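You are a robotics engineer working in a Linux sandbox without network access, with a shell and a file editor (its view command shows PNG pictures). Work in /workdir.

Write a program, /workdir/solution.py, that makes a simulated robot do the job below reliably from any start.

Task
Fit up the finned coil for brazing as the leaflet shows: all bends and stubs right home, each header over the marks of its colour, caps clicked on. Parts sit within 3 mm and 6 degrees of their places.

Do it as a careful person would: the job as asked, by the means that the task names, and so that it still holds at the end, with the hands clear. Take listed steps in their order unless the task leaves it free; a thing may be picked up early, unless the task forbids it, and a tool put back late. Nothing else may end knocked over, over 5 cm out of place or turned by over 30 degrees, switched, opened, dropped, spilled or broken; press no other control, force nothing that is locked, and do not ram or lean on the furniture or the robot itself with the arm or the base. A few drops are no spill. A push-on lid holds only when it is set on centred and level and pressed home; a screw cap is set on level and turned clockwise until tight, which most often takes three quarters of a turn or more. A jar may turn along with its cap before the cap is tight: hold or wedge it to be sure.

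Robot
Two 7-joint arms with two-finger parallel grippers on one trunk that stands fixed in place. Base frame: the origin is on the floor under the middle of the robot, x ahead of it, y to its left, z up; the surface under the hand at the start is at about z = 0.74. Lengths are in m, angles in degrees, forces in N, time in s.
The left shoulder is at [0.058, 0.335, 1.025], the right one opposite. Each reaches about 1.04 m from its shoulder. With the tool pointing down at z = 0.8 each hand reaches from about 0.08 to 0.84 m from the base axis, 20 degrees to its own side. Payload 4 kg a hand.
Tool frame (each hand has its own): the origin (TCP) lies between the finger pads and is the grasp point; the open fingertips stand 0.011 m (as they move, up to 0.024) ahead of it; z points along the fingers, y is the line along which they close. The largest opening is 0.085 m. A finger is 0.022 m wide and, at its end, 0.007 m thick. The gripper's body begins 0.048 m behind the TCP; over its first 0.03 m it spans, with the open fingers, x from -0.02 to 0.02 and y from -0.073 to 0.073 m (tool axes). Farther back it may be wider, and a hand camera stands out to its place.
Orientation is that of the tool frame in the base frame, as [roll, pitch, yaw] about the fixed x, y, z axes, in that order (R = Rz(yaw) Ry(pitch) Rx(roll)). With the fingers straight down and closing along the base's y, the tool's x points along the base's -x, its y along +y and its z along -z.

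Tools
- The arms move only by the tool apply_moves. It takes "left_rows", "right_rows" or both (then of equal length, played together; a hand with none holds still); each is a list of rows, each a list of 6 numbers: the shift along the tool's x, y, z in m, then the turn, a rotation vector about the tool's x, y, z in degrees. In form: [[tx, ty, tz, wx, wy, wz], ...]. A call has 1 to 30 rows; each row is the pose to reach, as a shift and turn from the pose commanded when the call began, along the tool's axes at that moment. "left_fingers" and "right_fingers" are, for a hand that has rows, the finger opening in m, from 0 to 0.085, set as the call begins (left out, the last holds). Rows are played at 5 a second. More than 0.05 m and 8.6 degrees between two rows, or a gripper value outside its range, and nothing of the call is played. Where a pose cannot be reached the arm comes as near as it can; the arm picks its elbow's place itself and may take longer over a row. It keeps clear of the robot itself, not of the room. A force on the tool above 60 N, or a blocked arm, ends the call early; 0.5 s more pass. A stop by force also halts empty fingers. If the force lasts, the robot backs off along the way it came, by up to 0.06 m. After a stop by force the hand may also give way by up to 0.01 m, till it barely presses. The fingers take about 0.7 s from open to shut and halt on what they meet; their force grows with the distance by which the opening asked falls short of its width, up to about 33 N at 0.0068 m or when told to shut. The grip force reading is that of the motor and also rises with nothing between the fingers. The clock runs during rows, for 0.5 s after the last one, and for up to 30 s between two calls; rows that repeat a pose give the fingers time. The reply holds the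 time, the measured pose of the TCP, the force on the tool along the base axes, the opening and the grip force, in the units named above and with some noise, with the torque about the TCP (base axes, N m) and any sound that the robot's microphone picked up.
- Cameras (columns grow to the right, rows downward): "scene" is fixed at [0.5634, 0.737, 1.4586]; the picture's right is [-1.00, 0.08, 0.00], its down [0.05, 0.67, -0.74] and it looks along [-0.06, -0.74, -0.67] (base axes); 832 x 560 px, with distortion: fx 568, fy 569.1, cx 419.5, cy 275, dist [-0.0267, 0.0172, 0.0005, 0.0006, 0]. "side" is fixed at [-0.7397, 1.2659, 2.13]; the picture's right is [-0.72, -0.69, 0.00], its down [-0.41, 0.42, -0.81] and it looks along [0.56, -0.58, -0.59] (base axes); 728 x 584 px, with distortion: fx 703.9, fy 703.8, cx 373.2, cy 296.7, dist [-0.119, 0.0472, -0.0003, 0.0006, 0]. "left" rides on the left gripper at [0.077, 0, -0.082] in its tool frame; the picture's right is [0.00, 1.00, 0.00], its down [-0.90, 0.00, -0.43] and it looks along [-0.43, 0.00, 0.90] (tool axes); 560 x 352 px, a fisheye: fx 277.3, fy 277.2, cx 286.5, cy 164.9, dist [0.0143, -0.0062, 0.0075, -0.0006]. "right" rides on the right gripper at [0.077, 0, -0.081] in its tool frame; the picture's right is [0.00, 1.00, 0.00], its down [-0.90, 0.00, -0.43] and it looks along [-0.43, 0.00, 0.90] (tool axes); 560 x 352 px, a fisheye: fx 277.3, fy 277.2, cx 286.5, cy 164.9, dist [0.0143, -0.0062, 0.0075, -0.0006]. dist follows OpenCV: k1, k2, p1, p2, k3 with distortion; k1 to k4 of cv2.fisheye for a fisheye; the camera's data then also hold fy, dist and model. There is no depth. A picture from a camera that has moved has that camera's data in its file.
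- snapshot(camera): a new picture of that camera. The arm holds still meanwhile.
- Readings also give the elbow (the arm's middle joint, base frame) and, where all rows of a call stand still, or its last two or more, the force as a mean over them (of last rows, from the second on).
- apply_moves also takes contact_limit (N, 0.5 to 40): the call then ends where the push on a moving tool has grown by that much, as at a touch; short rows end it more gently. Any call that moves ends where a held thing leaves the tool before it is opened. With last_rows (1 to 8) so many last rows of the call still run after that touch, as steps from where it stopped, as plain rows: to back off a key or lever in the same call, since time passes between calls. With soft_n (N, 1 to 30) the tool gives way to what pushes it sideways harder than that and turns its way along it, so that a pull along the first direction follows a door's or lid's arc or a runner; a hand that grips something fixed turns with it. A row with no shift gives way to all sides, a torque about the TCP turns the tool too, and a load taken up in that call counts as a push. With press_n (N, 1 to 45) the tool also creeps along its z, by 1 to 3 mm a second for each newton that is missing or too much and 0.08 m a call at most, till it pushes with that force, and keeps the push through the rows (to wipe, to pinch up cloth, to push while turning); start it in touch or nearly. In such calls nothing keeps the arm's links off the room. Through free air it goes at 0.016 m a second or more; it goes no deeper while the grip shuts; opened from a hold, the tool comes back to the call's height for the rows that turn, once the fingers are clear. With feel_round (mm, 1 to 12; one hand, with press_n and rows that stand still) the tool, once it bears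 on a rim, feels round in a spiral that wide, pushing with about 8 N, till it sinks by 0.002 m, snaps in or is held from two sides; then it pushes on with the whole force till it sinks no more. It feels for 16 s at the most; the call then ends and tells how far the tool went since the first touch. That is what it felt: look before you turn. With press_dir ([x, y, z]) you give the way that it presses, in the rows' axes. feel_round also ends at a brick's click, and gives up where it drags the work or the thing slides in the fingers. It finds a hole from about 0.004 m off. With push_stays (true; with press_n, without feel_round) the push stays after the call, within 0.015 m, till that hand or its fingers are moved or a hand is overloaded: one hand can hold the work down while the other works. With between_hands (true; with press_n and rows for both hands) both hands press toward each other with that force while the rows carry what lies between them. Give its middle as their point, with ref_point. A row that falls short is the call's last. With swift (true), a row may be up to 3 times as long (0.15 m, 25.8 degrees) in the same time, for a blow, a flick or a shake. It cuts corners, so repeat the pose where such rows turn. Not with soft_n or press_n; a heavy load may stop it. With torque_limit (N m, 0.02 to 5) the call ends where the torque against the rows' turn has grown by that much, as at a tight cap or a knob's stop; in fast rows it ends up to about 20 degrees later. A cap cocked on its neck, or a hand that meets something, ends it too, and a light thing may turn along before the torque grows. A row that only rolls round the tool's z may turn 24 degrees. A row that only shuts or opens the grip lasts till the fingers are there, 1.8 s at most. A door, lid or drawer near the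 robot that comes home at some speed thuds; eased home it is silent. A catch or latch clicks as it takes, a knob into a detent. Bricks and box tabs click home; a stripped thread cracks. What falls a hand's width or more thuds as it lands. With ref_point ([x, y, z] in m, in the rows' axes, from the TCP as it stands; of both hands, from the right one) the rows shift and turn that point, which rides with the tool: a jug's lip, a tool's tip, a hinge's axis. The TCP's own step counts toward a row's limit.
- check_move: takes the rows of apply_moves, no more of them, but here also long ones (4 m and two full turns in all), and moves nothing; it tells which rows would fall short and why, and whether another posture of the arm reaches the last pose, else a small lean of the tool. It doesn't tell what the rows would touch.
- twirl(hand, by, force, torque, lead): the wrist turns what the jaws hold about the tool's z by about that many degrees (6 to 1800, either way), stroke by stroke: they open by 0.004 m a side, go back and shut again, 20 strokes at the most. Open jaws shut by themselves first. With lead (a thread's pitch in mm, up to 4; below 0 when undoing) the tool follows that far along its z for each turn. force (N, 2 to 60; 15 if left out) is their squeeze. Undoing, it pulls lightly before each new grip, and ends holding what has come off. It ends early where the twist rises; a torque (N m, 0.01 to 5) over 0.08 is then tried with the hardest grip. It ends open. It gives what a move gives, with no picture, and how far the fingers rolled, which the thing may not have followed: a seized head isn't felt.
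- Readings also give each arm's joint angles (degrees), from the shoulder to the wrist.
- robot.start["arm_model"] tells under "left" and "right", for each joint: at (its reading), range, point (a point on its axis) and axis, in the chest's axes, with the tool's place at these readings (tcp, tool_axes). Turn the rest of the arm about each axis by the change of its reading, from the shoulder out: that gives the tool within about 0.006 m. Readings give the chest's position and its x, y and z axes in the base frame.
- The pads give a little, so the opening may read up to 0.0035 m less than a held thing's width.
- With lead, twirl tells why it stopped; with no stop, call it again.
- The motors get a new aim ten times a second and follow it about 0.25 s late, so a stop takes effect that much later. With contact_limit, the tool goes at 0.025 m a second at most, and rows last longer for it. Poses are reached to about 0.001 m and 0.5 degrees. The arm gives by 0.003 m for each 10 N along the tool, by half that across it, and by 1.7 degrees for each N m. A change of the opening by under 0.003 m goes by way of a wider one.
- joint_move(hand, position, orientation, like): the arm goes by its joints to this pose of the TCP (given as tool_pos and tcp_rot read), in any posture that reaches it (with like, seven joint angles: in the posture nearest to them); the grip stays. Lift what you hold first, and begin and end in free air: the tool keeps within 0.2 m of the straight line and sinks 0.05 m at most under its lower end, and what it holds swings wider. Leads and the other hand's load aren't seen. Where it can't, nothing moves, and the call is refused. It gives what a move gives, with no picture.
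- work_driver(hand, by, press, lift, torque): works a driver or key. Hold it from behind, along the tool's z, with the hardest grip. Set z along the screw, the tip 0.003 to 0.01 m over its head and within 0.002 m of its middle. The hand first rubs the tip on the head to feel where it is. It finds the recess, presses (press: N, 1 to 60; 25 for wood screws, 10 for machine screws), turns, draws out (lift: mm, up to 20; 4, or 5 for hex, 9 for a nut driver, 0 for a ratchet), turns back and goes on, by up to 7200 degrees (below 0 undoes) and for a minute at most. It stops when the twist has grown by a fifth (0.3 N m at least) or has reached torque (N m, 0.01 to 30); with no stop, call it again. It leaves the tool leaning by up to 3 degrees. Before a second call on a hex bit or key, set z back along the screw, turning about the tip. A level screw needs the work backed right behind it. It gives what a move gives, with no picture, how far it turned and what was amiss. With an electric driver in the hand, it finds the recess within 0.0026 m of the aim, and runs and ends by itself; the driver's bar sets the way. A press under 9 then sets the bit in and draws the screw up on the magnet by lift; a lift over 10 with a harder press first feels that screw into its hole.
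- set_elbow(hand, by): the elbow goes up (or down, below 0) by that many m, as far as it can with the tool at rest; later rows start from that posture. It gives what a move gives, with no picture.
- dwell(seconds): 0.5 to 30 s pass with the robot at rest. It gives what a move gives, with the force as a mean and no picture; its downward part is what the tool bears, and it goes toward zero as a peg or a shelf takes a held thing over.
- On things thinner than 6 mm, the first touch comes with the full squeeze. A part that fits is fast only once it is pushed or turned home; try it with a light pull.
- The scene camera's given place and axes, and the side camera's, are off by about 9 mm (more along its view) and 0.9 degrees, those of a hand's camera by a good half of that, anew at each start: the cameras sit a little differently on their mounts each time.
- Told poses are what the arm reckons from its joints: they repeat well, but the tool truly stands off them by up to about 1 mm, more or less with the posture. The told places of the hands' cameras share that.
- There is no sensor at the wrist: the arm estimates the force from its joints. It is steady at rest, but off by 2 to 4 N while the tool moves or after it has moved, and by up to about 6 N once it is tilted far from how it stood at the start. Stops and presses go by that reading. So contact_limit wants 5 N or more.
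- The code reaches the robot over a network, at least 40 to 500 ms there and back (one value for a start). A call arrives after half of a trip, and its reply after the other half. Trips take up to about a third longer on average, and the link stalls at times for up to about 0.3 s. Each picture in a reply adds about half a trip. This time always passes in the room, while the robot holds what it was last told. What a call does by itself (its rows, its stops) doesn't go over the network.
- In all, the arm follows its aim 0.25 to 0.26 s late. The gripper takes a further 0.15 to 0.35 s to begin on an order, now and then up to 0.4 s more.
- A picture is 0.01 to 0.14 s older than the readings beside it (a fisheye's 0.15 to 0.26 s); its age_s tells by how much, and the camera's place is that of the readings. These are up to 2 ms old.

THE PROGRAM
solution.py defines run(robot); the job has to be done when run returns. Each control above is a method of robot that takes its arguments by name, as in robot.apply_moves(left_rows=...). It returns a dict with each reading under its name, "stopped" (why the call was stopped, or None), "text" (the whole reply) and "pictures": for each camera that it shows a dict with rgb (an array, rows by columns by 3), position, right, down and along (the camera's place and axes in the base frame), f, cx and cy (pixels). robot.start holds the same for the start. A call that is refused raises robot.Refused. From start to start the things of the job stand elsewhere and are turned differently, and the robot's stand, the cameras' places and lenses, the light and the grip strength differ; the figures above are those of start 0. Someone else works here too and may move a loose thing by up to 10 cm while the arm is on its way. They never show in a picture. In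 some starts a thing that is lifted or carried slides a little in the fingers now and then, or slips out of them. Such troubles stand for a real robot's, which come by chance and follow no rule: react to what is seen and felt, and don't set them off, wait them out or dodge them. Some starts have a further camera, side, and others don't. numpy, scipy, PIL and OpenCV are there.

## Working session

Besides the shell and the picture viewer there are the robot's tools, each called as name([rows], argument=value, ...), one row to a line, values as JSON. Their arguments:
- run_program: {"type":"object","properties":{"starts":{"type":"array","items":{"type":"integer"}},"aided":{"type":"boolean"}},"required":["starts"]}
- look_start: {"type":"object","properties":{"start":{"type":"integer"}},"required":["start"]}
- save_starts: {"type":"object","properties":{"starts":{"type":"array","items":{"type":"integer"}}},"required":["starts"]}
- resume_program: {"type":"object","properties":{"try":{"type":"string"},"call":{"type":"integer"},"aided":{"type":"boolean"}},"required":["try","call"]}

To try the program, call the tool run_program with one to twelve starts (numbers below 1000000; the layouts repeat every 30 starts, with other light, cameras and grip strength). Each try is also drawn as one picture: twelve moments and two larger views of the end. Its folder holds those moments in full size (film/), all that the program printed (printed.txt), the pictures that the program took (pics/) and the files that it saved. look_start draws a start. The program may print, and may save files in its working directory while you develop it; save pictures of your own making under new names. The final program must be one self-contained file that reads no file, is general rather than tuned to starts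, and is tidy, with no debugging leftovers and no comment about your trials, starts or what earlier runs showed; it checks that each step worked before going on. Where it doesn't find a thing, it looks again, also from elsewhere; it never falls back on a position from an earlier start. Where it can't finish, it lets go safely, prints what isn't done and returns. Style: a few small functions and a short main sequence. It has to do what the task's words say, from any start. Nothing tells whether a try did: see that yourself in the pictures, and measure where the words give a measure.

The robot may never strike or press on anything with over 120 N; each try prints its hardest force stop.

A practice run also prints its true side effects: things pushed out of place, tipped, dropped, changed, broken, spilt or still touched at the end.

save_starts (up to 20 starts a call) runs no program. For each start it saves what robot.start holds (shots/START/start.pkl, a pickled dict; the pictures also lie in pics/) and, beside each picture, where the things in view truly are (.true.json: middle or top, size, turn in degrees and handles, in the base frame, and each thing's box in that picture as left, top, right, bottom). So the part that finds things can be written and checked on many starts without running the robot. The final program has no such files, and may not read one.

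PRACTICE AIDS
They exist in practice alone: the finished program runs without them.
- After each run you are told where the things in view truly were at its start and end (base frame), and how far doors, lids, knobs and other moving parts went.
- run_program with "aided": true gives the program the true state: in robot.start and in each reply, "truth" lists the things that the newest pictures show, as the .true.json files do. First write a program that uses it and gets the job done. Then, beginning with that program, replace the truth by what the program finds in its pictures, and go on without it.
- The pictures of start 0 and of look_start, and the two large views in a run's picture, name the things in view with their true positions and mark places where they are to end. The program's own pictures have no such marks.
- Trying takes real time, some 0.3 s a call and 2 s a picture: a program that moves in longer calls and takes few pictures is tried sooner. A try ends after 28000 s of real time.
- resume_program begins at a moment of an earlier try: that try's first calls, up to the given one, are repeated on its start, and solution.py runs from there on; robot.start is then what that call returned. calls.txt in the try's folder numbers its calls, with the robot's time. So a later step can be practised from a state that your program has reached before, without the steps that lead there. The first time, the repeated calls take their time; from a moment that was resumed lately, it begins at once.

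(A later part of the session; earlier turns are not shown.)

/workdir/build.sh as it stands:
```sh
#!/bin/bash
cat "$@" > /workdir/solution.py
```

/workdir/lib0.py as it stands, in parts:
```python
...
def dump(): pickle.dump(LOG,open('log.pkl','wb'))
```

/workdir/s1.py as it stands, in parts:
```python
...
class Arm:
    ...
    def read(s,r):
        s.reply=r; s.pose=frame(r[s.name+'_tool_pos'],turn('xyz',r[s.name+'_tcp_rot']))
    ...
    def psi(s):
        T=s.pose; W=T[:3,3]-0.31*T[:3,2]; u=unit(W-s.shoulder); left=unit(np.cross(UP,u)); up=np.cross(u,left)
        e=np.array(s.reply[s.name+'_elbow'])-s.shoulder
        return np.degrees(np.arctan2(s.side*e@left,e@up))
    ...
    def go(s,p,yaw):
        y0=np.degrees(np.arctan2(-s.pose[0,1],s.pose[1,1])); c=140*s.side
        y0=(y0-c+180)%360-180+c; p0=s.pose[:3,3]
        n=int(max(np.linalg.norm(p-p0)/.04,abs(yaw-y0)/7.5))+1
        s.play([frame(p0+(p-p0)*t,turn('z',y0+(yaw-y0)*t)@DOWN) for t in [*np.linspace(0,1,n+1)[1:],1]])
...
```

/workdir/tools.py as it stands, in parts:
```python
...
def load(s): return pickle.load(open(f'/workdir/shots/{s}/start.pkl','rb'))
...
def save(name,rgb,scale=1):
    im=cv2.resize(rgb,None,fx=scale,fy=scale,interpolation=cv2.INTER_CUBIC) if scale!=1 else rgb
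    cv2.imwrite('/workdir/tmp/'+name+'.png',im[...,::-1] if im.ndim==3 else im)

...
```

```bash
cd /workdir
cat > s2.py <<'EOF'
SURVEY=[(0.30,-0.06,-45),(0.50,-0.06,-10),(0.55,0.02,-90),(0.32,-0.30,-90),(0.62,-0.30,-80),(0.65,-0.26,-165),(0.56,-0.02,-190),(0.48,-0.22,-270),(0.42,-0.30,-180)]
def run(robot):
    A=Arm(robot,'right'); B=Arm(robot,'left'); log=[]; el=[]
    def yaw(a): return (np.degrees(np.arctan2(-a.pose[0,1],a.pose[1,1]))-140*a.side+180)%360-180+140*a.side
    for a in (A,B): a.go(np.r_[a.pose[:2,3],max(1.06,a.pose[2,3])],yaw(a))
    B.go(np.array([.36,.33,1.1]),90)
    for a in (A,B):
        for x,y,w in SURVEY:
            a.go(np.array([x,-y*a.side,1.05]),-w*a.side)
            if a.psi()>15: a.read(robot.set_elbow(hand=a.name,by=0.3))
            el.append((a.reply[a.name+'_elbow'][1],round(a.psi())))
            p=robot.snapshot(camera=a.name)['pictures'][a.name]
            log.append((a.name,a.pose,a.reply[a.name+'_grip_width'],p))
        a.go(np.array([.36,.33*a.side,1.1]),150*a.side)
    pickle.dump(log,open('log.pkl','wb')); pickle.dump(el,open('el.pkl','wb'))
    print(min(el))
EOF
./build.sh s1.py s2.py
```

```text
(no output)
```

run_program(starts=[0,29])

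```text
start 0: the program ran to its end; ended at 62 s after 44 calls; force stops 0; side effects: none; picture: runs/010_start0/film.png
truly, at the start (base frame, m): finned coil middle [0.575, -0.002, 0.792], turned -87.0 degrees; short bend middle [0.413, 0.367, 0.776], turned -91.0 degrees; short bend middle [0.411, 0.267, 0.776], turned -91.0 degrees; short bend middle [0.475, 0.366, 0.776], turned -91.0 degrees; short bend middle [0.473, 0.266, 0.776], turned -91.0 degrees; short bend middle [0.537, 0.365, 0.776], turned -91.0 degrees; short bend middle [0.535, 0.265, 0.776], turned -91.0 degrees; short bend middle [0.599, 0.365, 0.776], turned -91.0 degrees; short bend middle [0.597, 0.265, 0.776], turned -91.0 degrees; short bend middle [0.661, 0.364, 0.776], turned -91.0 degrees; short bend middle [0.659, 0.264, 0.776], turned -91.0 degrees; long bend middle [0.429, -0.294, 0.776], turned -88.0 degrees; long bend middle [0.487, -0.292, 0.776], turned -88.0 degrees; stub tube middle [0.668, -0.516, 0.771], turned 80.0 degrees; stub tube middle [0.395, -0.093, 0.771], turned 73.0 degrees; stub tube middle [0.382, -0.416, 0.771], turned 134.0 degrees
truly, at the end (base frame, m): finned coil middle [0.575, -0.002, 0.792], turned -87.0 degrees; short bend middle [0.413, 0.367, 0.776], turned -91.0 degrees; short bend middle [0.411, 0.267, 0.776], turned -91.0 degrees; short bend middle [0.475, 0.366, 0.776], turned -91.0 degrees; short bend middle [0.473, 0.266, 0.776], turned -91.0 degrees; short bend middle [0.537, 0.365, 0.776], turned -91.0 degrees; short bend middle [0.535, 0.265, 0.776], turned -91.0 degrees; short bend middle [0.599, 0.365, 0.776], turned -91.0 degrees; short bend middle [0.597, 0.265, 0.776], turned -91.0 degrees; short bend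 middle [0.661, 0.364, 0.776], turned -91.0 degrees; short bend middle [0.659, 0.264, 0.776], turned -91.0 degrees; long bend middle [0.429, -0.294, 0.776], turned -88.0 degrees; long bend middle [0.487, -0.292, 0.776], turned -88.0 degrees; stub tube middle [0.668, -0.516, 0.771], turned 80.0 degrees; stub tube middle [0.395, -0.093, 0.771], turned 73.0 degrees; stub tube middle [0.382, -0.416, 0.771], turned 134.0 degrees
(-0.3391, 0)

start 29: the program ran to its end; ended at 66 s after 43 calls; force stops 0; side effects: none; picture: runs/010_start29/film.png
truly, at the start (base frame, m): finned coil middle [0.654, 0.152, 0.792], turned -87.0 degrees; short bend middle [0.413, 0.506, 0.767], turned -89.0 degrees; short bend middle [0.474, 0.42, 0.776], turned -90.0 degrees; short bend middle [0.536, 0.52, 0.776], turned -90.0 degrees; short bend middle [0.536, 0.42, 0.776], turned -90.0 degrees; short bend middle [0.598, 0.52, 0.776], turned -90.0 degrees; short bend middle [0.598, 0.42, 0.776], turned -90.0 degrees; short bend middle [0.66, 0.52, 0.776], turned -90.0 degrees; short bend middle [0.66, 0.42, 0.776], turned -90.0 degrees; short bend middle [0.722, 0.52, 0.776], turned -90.0 degrees; short bend middle [0.722, 0.42, 0.776], turned -90.0 degrees; long bend middle [0.474, -0.14, 0.776], turned -90.0 degrees; long bend middle [0.532, -0.14, 0.776], turned -90.0 degrees; stub tube middle [0.565, -0.064, 0.771], turned 14.0 degrees; stub tube middle [0.524, -0.328, 0.771], turned -2.0 degrees; stub tube middle [0.704, -0.398, 0.771], turned -60.0 degrees
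truly, at the end (base frame, m): finned coil middle [0.654, 0.152, 0.792], turned -87.0 degrees; short bend middle [0.413, 0.506, 0.767], turned -89.0 degrees; short bend middle [0.474, 0.42, 0.776], turned -90.0 degrees; short bend middle [0.536, 0.52, 0.776], turned -90.0 degrees; short bend middle [0.536, 0.42, 0.776], turned -90.0 degrees; short bend middle [0.598, 0.52, 0.776], turned -90.0 degrees; short bend middle [0.598, 0.42, 0.776], turned -90.0 degrees; short bend middle [0.66, 0.52, 0.776], turned -90.0 degrees; short bend middle [0.66, 0.42, 0.776], turned -90.0 degrees; short bend middle [0.722, 0.52, 0.776], turned -90.0 degrees; short bend middle [0.722, 0.42, 0.776], turned -90.0 degrees; long bend middle [0.474, -0.14, 0.776], turned -90.0 degrees; long bend middle [0.532, -0.14, 0.776], turned -90.0 degrees; stub tube middle [0.565, -0.064, 0.771], turned 14.0 degrees; stub tube middle [0.524, -0.328, 0.771], turned -2.0 degrees; stub tube middle [0.704, -0.398, 0.771], turned -60.0 degrees
(-0.35, 2)
```

```bash
cd /workdir && cat > sheet.py <<'EOF'
import sys,pickle,numpy as np
from tools import *
L=pickle.load(open(sys.argv[1]+'/log.pkl','rb'))
k=int(sys.argv[2])
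ims=[l[-1]['rgb'] for l in L[k:k+9]]
save('a',np.vstack([np.hstack(ims[i:i+3]) for i in (0,3,6)]))
EOF
python3 sheet.py runs/010_start29 0; python3 -c "
import pickle
print(pickle.load(open('/workdir/runs/010_start29/el.pkl','rb')))"; du -sh runs/010_start29; df -h /workdir | tail -1
```

```text
[(-0.306, 6), (-0.2461, 8), (-0.157, -4), (-0.35, 2), (-0.29, -10), (-0.24, -26), (-0.1251, -29), (-0.1773, -31), (-0.2861, -9), (0.1918, -27), (0.1151, -36), (0.061, -56), (0.2269, -23), (0.3582, 14), (0.303, 1), (0.1831, -1), (0.268, -8), (0.321, -2)]
22M	runs/010_start29
/dev/vda        252G  1.8G   80G   3% /
```

View /workdir/tmp/a.png

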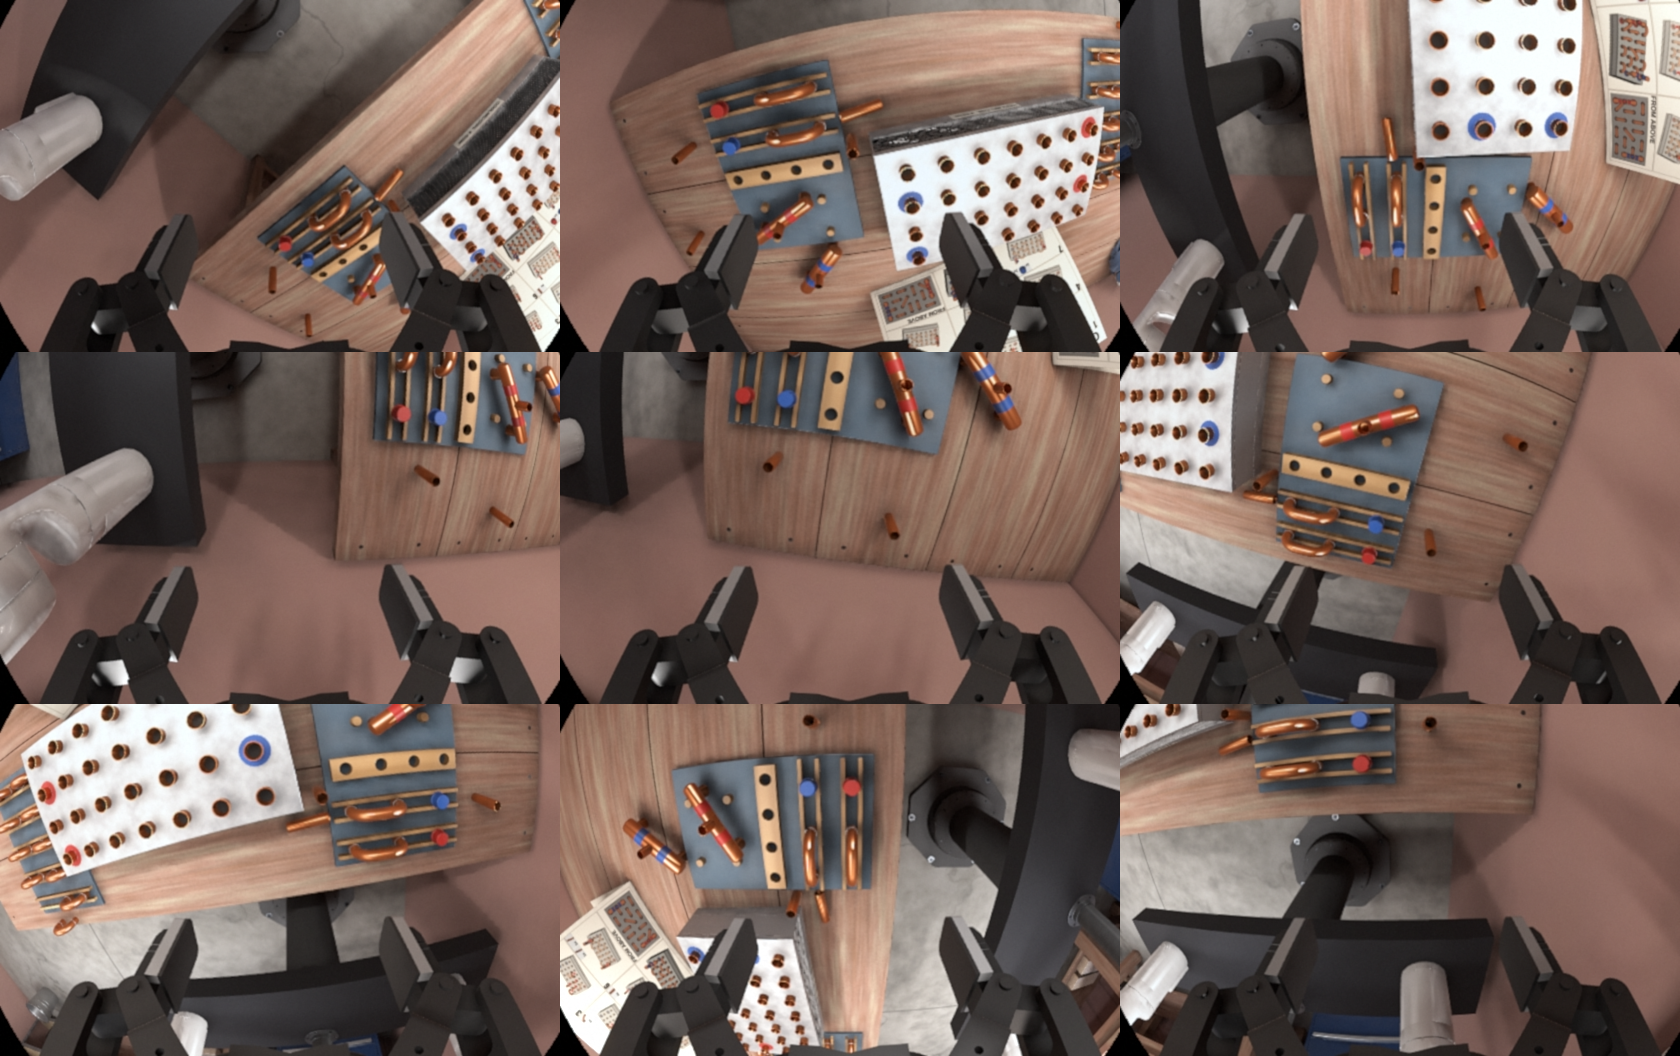

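run_program(starts=[1,2,3,4,5,6,7,8,9,10,11,12])

```text
start 1: the program ran to its end; ended at 81 s after 44 calls; force stops 0; side effects: none; picture: runs/011_start1/film.png
truly, at the start (base frame, m): finned coil middle [0.539, 0.148, 0.792], turned -169.0 degrees; short bend middle [0.374, 0.457, 0.776], turned -90.0 degrees; short bend middle [0.346, 0.352, 0.772], turned -2.0 degrees; short bend middle [0.436, 0.457, 0.776], turned -90.0 degrees; short bend middle [0.436, 0.357, 0.776], turned -90.0 degrees; short bend middle [0.498, 0.457, 0.776], turned -90.0 degrees; short bend middle [0.498, 0.357, 0.776], turned -90.0 degrees; short bend middle [0.56, 0.457, 0.776], turned -90.0 degrees; short bend middle [0.56, 0.357, 0.776], turned -90.0 degrees; short bend middle [0.622, 0.457, 0.776], turned -90.0 degrees; short bend middle [0.622, 0.357, 0.776], turned -90.0 degrees; long bend middle [0.374, -0.19, 0.776], turned -90.0 degrees; long bend middle [0.432, -0.19, 0.776], turned -90.0 degrees; stub tube middle [0.322, -0.074, 0.771], turned -31.0 degrees; stub tube middle [0.587, -0.366, 0.748], turned 3.0 degrees; stub tube middle [0.38, -0.37, 0.748], turned -173.0 degrees
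truly, at the end (base frame, m): finned coil middle [0.539, 0.148, 0.792], turned -169.0 degrees; short bend middle [0.374, 0.457, 0.776], turned -90.0 degrees; short bend middle [0.346, 0.352, 0.772], turned -2.0 degrees; short bend middle [0.436, 0.457, 0.776], turned -90.0 degrees; short bend middle [0.436, 0.357, 0.776], turned -90.0 degrees; short bend middle [0.498, 0.457, 0.776], turned -90.0 degrees; short bend middle [0.498, 0.357, 0.776], turned -90.0 degrees; short bend middle [0.56, 0.457, 0.776], turned -90.0 degrees; short bend middle [0.56, 0.357, 0.776], turned -90.0 degrees; short bend middle [0.622, 0.457, 0.776], turned -90.0 degrees; short bend middle [0.622, 0.357, 0.776], turned -90.0 degrees; long bend middle [0.374, -0.19, 0.776], turned -90.0 degrees; long bend middle [0.432, -0.19, 0.776], turned -90.0 degrees; stub tube middle [0.322, -0.074, 0.771], turned -31.0 degrees; stub tube middle [0.587, -0.366, 0.748], turned 3.0 degrees; stub tube middle [0.38, -0.37, 0.748], turned -173.0 degrees
(-0.337, -1)

start 2: the program ran to its end; ended at 73 s after 44 calls; force stops 0; side effects: none; picture: runs/011_start2/film.png
truly, at the start (base frame, m): finned coil middle [0.51, -0.008, 0.792], turned -90.0 degrees; short bend middle [0.377, 0.388, 0.776], turned -96.0 degrees; short bend middle [0.366, 0.289, 0.776], turned -96.0 degrees; short bend middle [0.439, 0.381, 0.776], turned -96.0 degrees; short bend middle [0.428, 0.282, 0.776], turned -96.0 degrees; short bend middle [0.501, 0.375, 0.776], turned -96.0 degrees; short bend middle [0.49, 0.275, 0.776], turned -96.0 degrees; short bend middle [0.562, 0.368, 0.776], turned -96.0 degrees; short bend middle [0.551, 0.268, 0.776], turned -96.0 degrees; short bend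 middle [0.624, 0.361, 0.776], turned -96.0 degrees; short bend middle [0.613, 0.261, 0.776], turned -96.0 degrees; long bend middle [0.374, -0.29, 0.776], turned -90.0 degrees; long bend middle [0.432, -0.29, 0.776], turned -90.0 degrees; stub tube middle [0.688, -0.368, 0.771], turned -38.0 degrees; stub tube middle [0.658, -0.016, 0.771], turned 62.0 degrees; stub tube middle [0.323, -0.469, 0.771], turned 2.0 degrees
truly, at the end (base frame, m): finned coil middle [0.51, -0.008, 0.792], turned -90.0 degrees; short bend middle [0.377, 0.388, 0.776], turned -96.0 degrees; short bend middle [0.366, 0.289, 0.776], turned -96.0 degrees; short bend middle [0.439, 0.381, 0.776], turned -96.0 degrees; short bend middle [0.428, 0.282, 0.776], turned -96.0 degrees; short bend middle [0.501, 0.375, 0.776], turned -96.0 degrees; short bend middle [0.49, 0.275, 0.776], turned -96.0 degrees; short bend middle [0.562, 0.368, 0.776], turned -96.0 degrees; short bend middle [0.551, 0.268, 0.776], turned -96.0 degrees; short bend middle [0.624, 0.361, 0.776], turned -96.0 degrees; short bend middle [0.613, 0.261, 0.776], turned -96.0 degrees; long bend middle [0.374, -0.29, 0.776], turned -90.0 degrees; long bend middle [0.432, -0.29, 0.776], turned -90.0 degrees; stub tube middle [0.688, -0.368, 0.771], turned -38.0 degrees; stub tube middle [0.658, -0.016, 0.771], turned 62.0 degrees; stub tube middle [0.323, -0.469, 0.771], turned 2.0 degrees
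(-0.348, 1)

start 3: the program ran to its end; ended at 64 s after 44 calls; force stops 0; side effects: none; picture: runs/011_start3/film.png
truly, at the start (base frame, m): finned coil middle [0.516, 0.001, 0.792], turned -90.0 degrees; short bend middle [0.353, 0.37, 0.776], turned -92.0 degrees; short bend middle [0.35, 0.27, 0.776], turned -92.0 degrees; short bend middle [0.415, 0.368, 0.776], turned -92.0 degrees; short bend middle [0.412, 0.268, 0.776], turned -92.0 degrees; short bend middle [0.477, 0.366, 0.776], turned -92.0 degrees; short bend middle [0.474, 0.266, 0.776], turned -92.0 degrees; short bend middle [0.539, 0.364, 0.776], turned -92.0 degrees; short bend middle [0.536, 0.264, 0.776], turned -92.0 degrees; short bend middle [0.601, 0.362, 0.776], turned -92.0 degrees; short bend middle [0.598, 0.262, 0.776], turned -92.0 degrees; long bend middle [0.374, -0.29, 0.776], turned -90.0 degrees; long bend middle [0.432, -0.29, 0.776], turned -90.0 degrees; stub tube middle [0.606, -0.206, 0.774], turned 15.0 degrees; stub tube middle [0.702, 0.009, 0.771], turned -89.0 degrees; stub tube middle [0.474, -0.47, 0.771], turned 113.0 degrees
truly, at the end (base frame, m): finned coil middle [0.516, 0.001, 0.792], turned -90.0 degrees; short bend middle [0.353, 0.37, 0.776], turned -92.0 degrees; short bend middle [0.35, 0.27, 0.776], turned -92.0 degrees; short bend middle [0.415, 0.368, 0.776], turned -92.0 degrees; short bend middle [0.412, 0.268, 0.776], turned -92.0 degrees; short bend middle [0.477, 0.366, 0.776], turned -92.0 degrees; short bend middle [0.474, 0.266, 0.776], turned -92.0 degrees; short bend middle [0.539, 0.364, 0.776], turned -92.0 degrees; short bend middle [0.536, 0.264, 0.776], turned -92.0 degrees; short bend middle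 [0.601, 0.362, 0.776], turned -92.0 degrees; short bend middle [0.598, 0.262, 0.776], turned -92.0 degrees; long bend middle [0.374, -0.29, 0.776], turned -90.0 degrees; long bend middle [0.432, -0.29, 0.776], turned -90.0 degrees; stub tube middle [0.606, -0.206, 0.774], turned 15.0 degrees; stub tube middle [0.702, 0.009, 0.771], turned -89.0 degrees; stub tube middle [0.474, -0.47, 0.771], turned 113.0 degrees
(-0.3439, 1)

start 4: the program ran to its end; ended at 72 s after 44 calls; force stops 0; side effects: none; picture: runs/011_start4/film.png
truly, at the start (base frame, m): finned coil middle [0.599, -0.006, 0.792], turned -90.0 degrees; short bend middle [0.404, 0.377, 0.776], turned -92.0 degrees; short bend middle [0.4, 0.277, 0.776], turned -92.0 degrees; short bend middle [0.466, 0.375, 0.776], turned -92.0 degrees; short bend middle [0.462, 0.275, 0.776], turned -92.0 degrees; short bend middle [0.528, 0.372, 0.776], turned -92.0 degrees; short bend middle [0.524, 0.272, 0.776], turned -92.0 degrees; short bend middle [0.59, 0.369, 0.776], turned -92.0 degrees; short bend middle [0.586, 0.269, 0.776], turned -92.0 degrees; short bend middle [0.652, 0.367, 0.776], turned -92.0 degrees; short bend middle [0.647, 0.267, 0.776], turned -92.0 degrees; long bend middle [0.424, -0.29, 0.776], turned -90.0 degrees; long bend middle [0.482, -0.29, 0.776], turned -90.0 degrees; stub tube middle [0.404, -0.134, 0.771], turned -176.0 degrees; stub tube middle [0.564, -0.477, 0.771], turned -137.0 degrees; stub tube middle [0.482, -0.469, 0.771], turned -128.0 degrees
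truly, at the end (base frame, m): finned coil middle [0.599, -0.006, 0.792], turned -90.0 degrees; short bend middle [0.404, 0.377, 0.776], turned -92.0 degrees; short bend middle [0.4, 0.277, 0.776], turned -92.0 degrees; short bend middle [0.466, 0.375, 0.776], turned -92.0 degrees; short bend middle [0.462, 0.275, 0.776], turned -92.0 degrees; short bend middle [0.528, 0.372, 0.776], turned -92.0 degrees; short bend middle [0.524, 0.272, 0.776], turned -92.0 degrees; short bend middle [0.59, 0.369, 0.776], turned -92.0 degrees; short bend middle [0.586, 0.269, 0.776], turned -92.0 degrees; short bend middle [0.652, 0.367, 0.776], turned -92.0 degrees; short bend middle [0.647, 0.267, 0.776], turned -92.0 degrees; long bend middle [0.424, -0.29, 0.776], turned -90.0 degrees; long bend middle [0.482, -0.29, 0.776], turned -90.0 degrees; stub tube middle [0.404, -0.134, 0.771], turned -176.0 degrees; stub tube middle [0.564, -0.477, 0.771], turned -137.0 degrees; stub tube middle [0.482, -0.469, 0.771], turned -128.0 degrees
(-0.3431, 1)

start 5: the program ran to its end; ended at 69 s after 44 calls; force stops 0; side effects: none; picture: runs/011_start5/film.png
truly, at the start (base frame, m): finned coil middle [0.511, 0.006, 0.792], turned -93.0 degrees; short bend middle [0.353, 0.375, 0.776], turned -91.0 degrees; short bend middle [0.351, 0.275, 0.776], turned -91.0 degrees; short bend middle [0.415, 0.375, 0.776], turned -91.0 degrees; short bend middle [0.413, 0.275, 0.776], turned -91.0 degrees; short bend middle [0.477, 0.374, 0.776], turned -91.0 degrees; short bend middle [0.475, 0.274, 0.776], turned -91.0 degrees; short bend middle [0.539, 0.373, 0.776], turned -91.0 degrees; short bend middle [0.537, 0.273, 0.776], turned -91.0 degrees; short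 bend middle [0.601, 0.372, 0.776], turned -91.0 degrees; short bend middle [0.599, 0.272, 0.776], turned -91.0 degrees; long bend middle [0.374, -0.29, 0.776], turned -90.0 degrees; long bend middle [0.432, -0.29, 0.776], turned -90.0 degrees; stub tube middle [0.657, -0.153, 0.771], turned -179.0 degrees; stub tube middle [0.694, -0.342, 0.771], turned 96.0 degrees; stub tube middle [0.752, -0.177, 0.771], turned 160.0 degrees
truly, at the end (base frame, m): finned coil middle [0.511, 0.006, 0.792], turned -93.0 degrees; short bend middle [0.353, 0.375, 0.776], turned -91.0 degrees; short bend middle [0.351, 0.275, 0.776], turned -91.0 degrees; short bend middle [0.415, 0.375, 0.776], turned -91.0 degrees; short bend middle [0.413, 0.275, 0.776], turned -91.0 degrees; short bend middle [0.477, 0.374, 0.776], turned -91.0 degrees; short bend middle [0.475, 0.274, 0.776], turned -91.0 degrees; short bend middle [0.539, 0.373, 0.776], turned -91.0 degrees; short bend middle [0.537, 0.273, 0.776], turned -91.0 degrees; short bend middle [0.601, 0.372, 0.776], turned -91.0 degrees; short bend middle [0.599, 0.272, 0.776], turned -91.0 degrees; long bend middle [0.374, -0.29, 0.776], turned -90.0 degrees; long bend middle [0.432, -0.29, 0.776], turned -90.0 degrees; stub tube middle [0.657, -0.153, 0.771], turned -179.0 degrees; stub tube middle [0.694, -0.342, 0.771], turned 96.0 degrees; stub tube middle [0.752, -0.177, 0.771], turned 160.0 degrees
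(-0.347, 1)

start 6: the program ran to its end; ended at 72 s after 43 calls; force stops 0; side effects: none; picture: runs/011_start6/film.png
truly, at the start (base frame, m): finned coil middle [0.607, 0.088, 0.792], turned -94.0 degrees; short bend middle [0.387, 0.456, 0.772], turned 60.0 degrees; short bend middle [0.424, 0.37, 0.776], turned -90.0 degrees; short bend middle [0.486, 0.47, 0.776], turned -90.0 degrees; short bend middle [0.486, 0.37, 0.776], turned -90.0 degrees; short bend middle [0.548, 0.47, 0.776], turned -90.0 degrees; short bend middle [0.548, 0.37, 0.776], turned -90.0 degrees; short bend middle [0.61, 0.47, 0.776], turned -90.0 degrees; short bend middle [0.61, 0.37, 0.776], turned -90.0 degrees; short bend middle [0.672, 0.47, 0.776], turned -90.0 degrees; short bend middle [0.672, 0.37, 0.776], turned -90.0 degrees; long bend middle [0.424, -0.19, 0.776], turned -90.0 degrees; long bend middle [0.482, -0.19, 0.776], turned -90.0 degrees; stub tube middle [0.565, -0.33, 0.78], turned 116.0 degrees; stub tube middle [0.374, 0.198, 0.771], turned 75.0 degrees; stub tube middle [0.616, -0.319, 0.78], turned 96.0 degrees
truly, at the end (base frame, m): finned coil middle [0.607, 0.088, 0.792], turned -94.0 degrees; short bend middle [0.387, 0.456, 0.772], turned 60.0 degrees; short bend middle [0.424, 0.37, 0.776], turned -90.0 degrees; short bend middle [0.486, 0.47, 0.776], turned -90.0 degrees; short bend middle [0.486, 0.37, 0.776], turned -90.0 degrees; short bend middle [0.548, 0.47, 0.776], turned -90.0 degrees; short bend middle [0.548, 0.37, 0.776], turned -90.0 degrees; short bend middle [0.61, 0.47, 0.776], turned -90.0 degrees; short bend middle [0.61, 0.37, 0.776], turned -90.0 degrees; short bend middle [0.672, 0.47, 0.776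], turned -90.0 degrees; short bend middle [0.672, 0.37, 0.776], turned -90.0 degrees; long bend middle [0.424, -0.19, 0.776], turned -90.0 degrees; long bend middle [0.482, -0.19, 0.776], turned -90.0 degrees; stub tube middle [0.565, -0.33, 0.78], turned 116.0 degrees; stub tube middle [0.374, 0.198, 0.771], turned 75.0 degrees; stub tube middle [0.616, -0.319, 0.78], turned 96.0 degrees
(-0.3431, 1)

start 7: the program ran to its end; ended at 66 s after 44 calls; force stops 0; side effects: none; picture: runs/011_start7/film.png
truly, at the start (base frame, m): finned coil middle [0.539, 0.028, 0.792], turned -90.0 degrees; short bend middle [0.424, 0.42, 0.776], turned -90.0 degrees; short bend middle [0.424, 0.32, 0.776], turned -90.0 degrees; short bend middle [0.486, 0.42, 0.776], turned -90.0 degrees; short bend middle [0.486, 0.32, 0.776], turned -90.0 degrees; short bend middle [0.548, 0.42, 0.776], turned -90.0 degrees; short bend middle [0.548, 0.32, 0.776], turned -90.0 degrees; short bend middle [0.61, 0.42, 0.776], turned -90.0 degrees; short bend middle [0.61, 0.32, 0.776], turned -90.0 degrees; short bend middle [0.672, 0.42, 0.776], turned -90.0 degrees; short bend middle [0.672, 0.32, 0.776], turned -90.0 degrees; long bend middle [0.424, -0.24, 0.776], turned -90.0 degrees; long bend middle [0.482, -0.24, 0.776], turned -90.0 degrees; stub tube middle [0.375, -0.258, 0.771], turned -44.0 degrees; stub tube middle [0.592, -0.443, 0.771], turned -23.0 degrees; stub tube middle [0.736, -0.377, 0.748], turned -80.0 degrees
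truly, at the end (base frame, m): finned coil middle [0.539, 0.028, 0.792], turned -90.0 degrees; short bend middle [0.424, 0.42, 0.776], turned -90.0 degrees; short bend middle [0.424, 0.32, 0.776], turned -90.0 degrees; short bend middle [0.486, 0.42, 0.776], turned -90.0 degrees; short bend middle [0.486, 0.32, 0.776], turned -90.0 degrees; short bend middle [0.548, 0.42, 0.776], turned -90.0 degrees; short bend middle [0.548, 0.32, 0.776], turned -90.0 degrees; short bend middle [0.61, 0.42, 0.776], turned -90.0 degrees; short bend middle [0.61, 0.32, 0.776], turned -90.0 degrees; short bend middle [0.672, 0.42, 0.776], turned -90.0 degrees; short bend middle [0.672, 0.32, 0.776], turned -90.0 degrees; long bend middle [0.424, -0.24, 0.776], turned -90.0 degrees; long bend middle [0.482, -0.24, 0.776], turned -90.0 degrees; stub tube middle [0.375, -0.258, 0.771], turned -44.0 degrees; stub tube middle [0.592, -0.443, 0.771], turned -23.0 degrees; stub tube middle [0.736, -0.377, 0.748], turned -80.0 degrees
(-0.3431, 1)

start 8: the program ran to its end; ended at 67 s after 44 calls; force stops 0; side effects: none; picture: runs/011_start8/film.png
truly, at the start (base frame, m): finned coil middle [0.497, 0.106, 0.792], turned -94.0 degrees; short bend middle [0.324, 0.47, 0.776], turned -90.0 degrees; short bend middle [0.324, 0.37, 0.776], turned -90.0 degrees; short bend middle [0.386, 0.47, 0.776], turned -90.0 degrees; short bend middle [0.386, 0.37, 0.776], turned -90.0 degrees; short bend middle [0.448, 0.47, 0.776], turned -90.0 degrees; short bend middle [0.448, 0.37, 0.776], turned -90.0 degrees; short bend middle [0.51, 0.47, 0.776], turned -90.0 degrees; short bend middle [0.51, 0.37, 0.776], turned -90.0 degrees; short bend middle [0.572, 0.47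, 0.776], turned -90.0 degrees; short bend middle [0.572, 0.37, 0.776], turned -90.0 degrees; long bend middle [0.29, -0.187, 0.772], turned -27.0 degrees; long bend middle [0.382, -0.19, 0.776], turned -90.0 degrees; stub tube middle [0.461, -0.126, 0.78], turned 26.0 degrees; stub tube middle [0.278, -0.378, 0.771], turned 160.0 degrees; stub tube middle [0.325, -0.087, 0.771], turned 90.0 degrees
truly, at the end (base frame, m): finned coil middle [0.497, 0.106, 0.792], turned -94.0 degrees; short bend middle [0.324, 0.47, 0.776], turned -90.0 degrees; short bend middle [0.324, 0.37, 0.776], turned -90.0 degrees; short bend middle [0.386, 0.47, 0.776], turned -90.0 degrees; short bend middle [0.386, 0.37, 0.776], turned -90.0 degrees; short bend middle [0.448, 0.47, 0.776], turned -90.0 degrees; short bend middle [0.448, 0.37, 0.776], turned -90.0 degrees; short bend middle [0.51, 0.47, 0.776], turned -90.0 degrees; short bend middle [0.51, 0.37, 0.776], turned -90.0 degrees; short bend middle [0.572, 0.47, 0.776], turned -90.0 degrees; short bend middle [0.572, 0.37, 0.776], turned -90.0 degrees; long bend middle [0.29, -0.187, 0.772], turned -27.0 degrees; long bend middle [0.382, -0.19, 0.776], turned -90.0 degrees; stub tube middle [0.461, -0.126, 0.78], turned 26.0 degrees; stub tube middle [0.278, -0.378, 0.771], turned 160.0 degrees; stub tube middle [0.325, -0.087, 0.771], turned 90.0 degrees
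(-0.3378, 0)

start 9: the program ran to its end; ended at 68 s after 43 calls; force stops 0; side effects: none; picture: runs/011_start9/film.png
truly, at the start (base frame, m): finned coil middle [0.422, 0.09, 0.792], turned -91.0 degrees; short bend middle [0.252, 0.46, 0.776], turned -84.0 degrees; short bend middle [0.263, 0.36, 0.776], turned -84.0 degrees; short bend middle [0.313, 0.467, 0.776], turned -84.0 degrees; short bend middle [0.324, 0.367, 0.776], turned -84.0 degrees; short bend middle [0.375, 0.473, 0.776], turned -84.0 degrees; short bend middle [0.386, 0.374, 0.776], turned -84.0 degrees; short bend middle [0.437, 0.48, 0.776], turned -84.0 degrees; short bend middle [0.448, 0.381, 0.776], turned -84.0 degrees; short bend middle [0.498, 0.487, 0.776], turned -84.0 degrees; short bend middle [0.509, 0.388, 0.776], turned -84.0 degrees; long bend middle [0.274, -0.19, 0.776], turned -90.0 degrees; long bend middle [0.332, -0.19, 0.776], turned -90.0 degrees; stub tube middle [0.269, -0.052, 0.771], turned -19.0 degrees; stub tube middle [0.228, -0.041, 0.771], turned 160.0 degrees; stub tube middle [0.268, 0.021, 0.771], turned -27.0 degrees
truly, at the end (base frame, m): finned coil middle [0.422, 0.09, 0.792], turned -91.0 degrees; short bend middle [0.252, 0.46, 0.776], turned -84.0 degrees; short bend middle [0.263, 0.36, 0.776], turned -84.0 degrees; short bend middle [0.313, 0.467, 0.776], turned -84.0 degrees; short bend middle [0.324, 0.367, 0.776], turned -84.0 degrees; short bend middle [0.375, 0.473, 0.776], turned -84.0 degrees; short bend middle [0.386, 0.374, 0.776], turned -84.0 degrees; short bend middle [0.437, 0.48, 0.776], turned -84.0 degrees; short bend middle [0.448, 0.381, 0.776], turned -84.0 degrees; short bend middle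 [0.498, 0.487, 0.776], turned -84.0 degrees; short bend middle [0.509, 0.388, 0.776], turned -84.0 degrees; long bend middle [0.274, -0.19, 0.776], turned -90.0 degrees; long bend middle [0.332, -0.19, 0.776], turned -90.0 degrees; stub tube middle [0.269, -0.052, 0.771], turned -19.0 degrees; stub tube middle [0.228, -0.041, 0.771], turned 160.0 degrees; stub tube middle [0.268, 0.021, 0.771], turned -27.0 degrees
(-0.3429, 1)

start 10: the program ran to its end; ended at 75 s after 43 calls; force stops 0; side effects: none; picture: runs/011_start10/film.png
truly, at the start (base frame, m): finned coil middle [0.425, 0.102, 0.792], turned -96.0 degrees; short bend middle [0.324, 0.47, 0.776], turned -90.0 degrees; short bend middle [0.324, 0.37, 0.776], turned -90.0 degrees; short bend middle [0.386, 0.47, 0.776], turned -90.0 degrees; short bend middle [0.386, 0.37, 0.776], turned -90.0 degrees; short bend middle [0.448, 0.47, 0.776], turned -90.0 degrees; short bend middle [0.448, 0.37, 0.776], turned -90.0 degrees; short bend middle [0.51, 0.47, 0.776], turned -90.0 degrees; short bend middle [0.51, 0.37, 0.776], turned -90.0 degrees; short bend middle [0.572, 0.47, 0.776], turned -90.0 degrees; short bend middle [0.572, 0.37, 0.776], turned -90.0 degrees; long bend middle [0.28, -0.195, 0.772], turned 119.0 degrees; long bend middle [0.382, -0.19, 0.776], turned -90.0 degrees; stub tube middle [0.627, 0.164, 0.771], turned 50.0 degrees; stub tube middle [0.371, -0.408, 0.771], turned -61.0 degrees; stub tube middle [0.642, -0.061, 0.771], turned 57.0 degrees
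truly, at the end (base frame, m): finned coil middle [0.425, 0.102, 0.792], turned -96.0 degrees; short bend middle [0.324, 0.47, 0.776], turned -90.0 degrees; short bend middle [0.324, 0.37, 0.776], turned -90.0 degrees; short bend middle [0.386, 0.47, 0.776], turned -90.0 degrees; short bend middle [0.386, 0.37, 0.776], turned -90.0 degrees; short bend middle [0.448, 0.47, 0.776], turned -90.0 degrees; short bend middle [0.448, 0.37, 0.776], turned -90.0 degrees; short bend middle [0.51, 0.47, 0.776], turned -90.0 degrees; short bend middle [0.51, 0.37, 0.776], turned -90.0 degrees; short bend middle [0.572, 0.47, 0.776], turned -90.0 degrees; short bend middle [0.572, 0.37, 0.776], turned -90.0 degrees; long bend middle [0.28, -0.195, 0.772], turned 119.0 degrees; long bend middle [0.382, -0.19, 0.776], turned -90.0 degrees; stub tube middle [0.627, 0.164, 0.771], turned 50.0 degrees; stub tube middle [0.371, -0.408, 0.771], turned -61.0 degrees; stub tube middle [0.642, -0.061, 0.771], turned 57.0 degrees
(-0.34, 0)

start 11: the program ran to its end; ended at 69 s after 44 calls; force stops 0; side effects: none; picture: runs/011_start11/film.png
truly, at the start (base frame, m): finned coil middle [0.546, 0.107, 0.792], turned -89.0 degrees; short bend middle [0.374, 0.47, 0.776], turned -90.0 degrees; short bend middle [0.374, 0.37, 0.776], turned -90.0 degrees; short bend middle [0.436, 0.47, 0.776], turned -90.0 degrees; short bend middle [0.436, 0.37, 0.776], turned -90.0 degrees; short bend middle [0.498, 0.47, 0.776], turned -90.0 degrees; short bend middle [0.498, 0.37, 0.776], turned -90.0 degrees; short bend middle [0.56, 0.47, 0.776], turned -90.0 degrees; short bend middle [0.56, 0.37, 0.776], turned -90.0 degrees; short bend middle [0.622, 0.47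, 0.776], turned -90.0 degrees; short bend middle [0.622, 0.37, 0.776], turned -90.0 degrees; long bend middle [0.365, -0.192, 0.776], turned -89.0 degrees; long bend middle [0.423, -0.191, 0.776], turned -89.0 degrees; stub tube middle [0.725, 0.163, 0.771], turned 91.0 degrees; stub tube middle [0.333, 0.029, 0.771], turned -61.0 degrees; stub tube middle [0.329, -0.366, 0.771], turned 175.0 degrees
truly, at the end (base frame, m): finned coil middle [0.546, 0.107, 0.792], turned -89.0 degrees; short bend middle [0.374, 0.47, 0.776], turned -90.0 degrees; short bend middle [0.374, 0.37, 0.776], turned -90.0 degrees; short bend middle [0.436, 0.47, 0.776], turned -90.0 degrees; short bend middle [0.436, 0.37, 0.776], turned -90.0 degrees; short bend middle [0.498, 0.47, 0.776], turned -90.0 degrees; short bend middle [0.498, 0.37, 0.776], turned -90.0 degrees; short bend middle [0.56, 0.47, 0.776], turned -90.0 degrees; short bend middle [0.56, 0.37, 0.776], turned -90.0 degrees; short bend middle [0.622, 0.47, 0.776], turned -90.0 degrees; short bend middle [0.622, 0.37, 0.776], turned -90.0 degrees; long bend middle [0.365, -0.192, 0.776], turned -89.0 degrees; long bend middle [0.423, -0.191, 0.776], turned -89.0 degrees; stub tube middle [0.725, 0.163, 0.771], turned 91.0 degrees; stub tube middle [0.333, 0.029, 0.771], turned -61.0 degrees; stub tube middle [0.329, -0.366, 0.771], turned 175.0 degrees
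(-0.3381, 0)

start 12: the program ran to its end; ended at 62 s after 43 calls; force stops 0; side effects: none; picture: runs/011_start12/film.png
truly, at the start (base frame, m): finned coil middle [0.45, 0.047, 0.792], turned -97.0 degrees; short bend middle [0.272, 0.394, 0.767], turned 95.0 degrees; short bend middle [0.324, 0.32, 0.776], turned -90.0 degrees; short bend middle [0.386, 0.42, 0.776], turned -90.0 degrees; short bend middle [0.386, 0.32, 0.776], turned -90.0 degrees; short bend middle [0.448, 0.42, 0.776], turned -90.0 degrees; short bend middle [0.448, 0.32, 0.776], turned -90.0 degrees; short bend middle [0.51, 0.42, 0.776], turned -90.0 degrees; short bend middle [0.51, 0.32, 0.776], turned -90.0 degrees; short bend middle [0.572, 0.42, 0.776], turned -90.0 degrees; short bend middle [0.572, 0.32, 0.776], turned -90.0 degrees; long bend middle [0.324, -0.24, 0.776], turned -90.0 degrees; long bend middle [0.382, -0.24, 0.776], turned -90.0 degrees; stub tube middle [0.467, -0.306, 0.78], turned 115.0 degrees; stub tube middle [0.295, -0.014, 0.771], turned -9.0 degrees; stub tube middle [0.523, -0.416, 0.748], turned 180.0 degrees
truly, at the end (base frame, m): finned coil middle [0.45, 0.047, 0.792], turned -97.0 degrees; short bend middle [0.272, 0.394, 0.767], turned 95.0 degrees; short bend middle [0.324, 0.32, 0.776], turned -90.0 degrees; short bend middle [0.386, 0.42, 0.776], turned -90.0 degrees; short bend middle [0.386, 0.32, 0.776], turned -90.0 degrees; short bend middle [0.448, 0.42, 0.776], turned -90.0 degrees; short bend middle [0.448, 0.32, 0.776], turned -90.0 degrees; short bend middle [0.51, 0.42, 0.776], turned -90.0 degrees; short bend middle [0.51, 0.32, 0.776], turned -90.0 degrees; short bend middle [0.572, 0.42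, 0.776], turned -90.0 degrees; short bend middle [0.572, 0.32, 0.776], turned -90.0 degrees; long bend middle [0.324, -0.24, 0.776], turned -90.0 degrees; long bend middle [0.382, -0.24, 0.776], turned -90.0 degrees; stub tube middle [0.467, -0.306, 0.78], turned 115.0 degrees; stub tube middle [0.295, -0.014, 0.771], turned -9.0 degrees; stub tube middle [0.523, -0.416, 0.748], turned 180.0 degrees
(-0.3389, 0)
```

```bash
cd /workdir && mkdir -p sv && for d in runs/010_start* runs/011_start*; do ln -sf ../$d/log.pkl sv/${d##*start}.pkl; done
python3 - <<'EOF'
import pickle,numpy as np,sys
sys.path.insert(0,'/workdir')
from tools import *
ims=[]
for s in list(range(13))+[29]:
    L=pickle.load(open(f'/workdir/sv/{s}.pkl','rb'))
    ims.append(L[5][3]['rgb'][:300,40:520]); 
    if s<2: ims.append(L[14][3]['rgb'][:300,40:520])
save('a',np.vstack([np.hstack(ims[i:i+4]) for i in (0,4,8,12)]))
EOF
```

```text
(no output)
```

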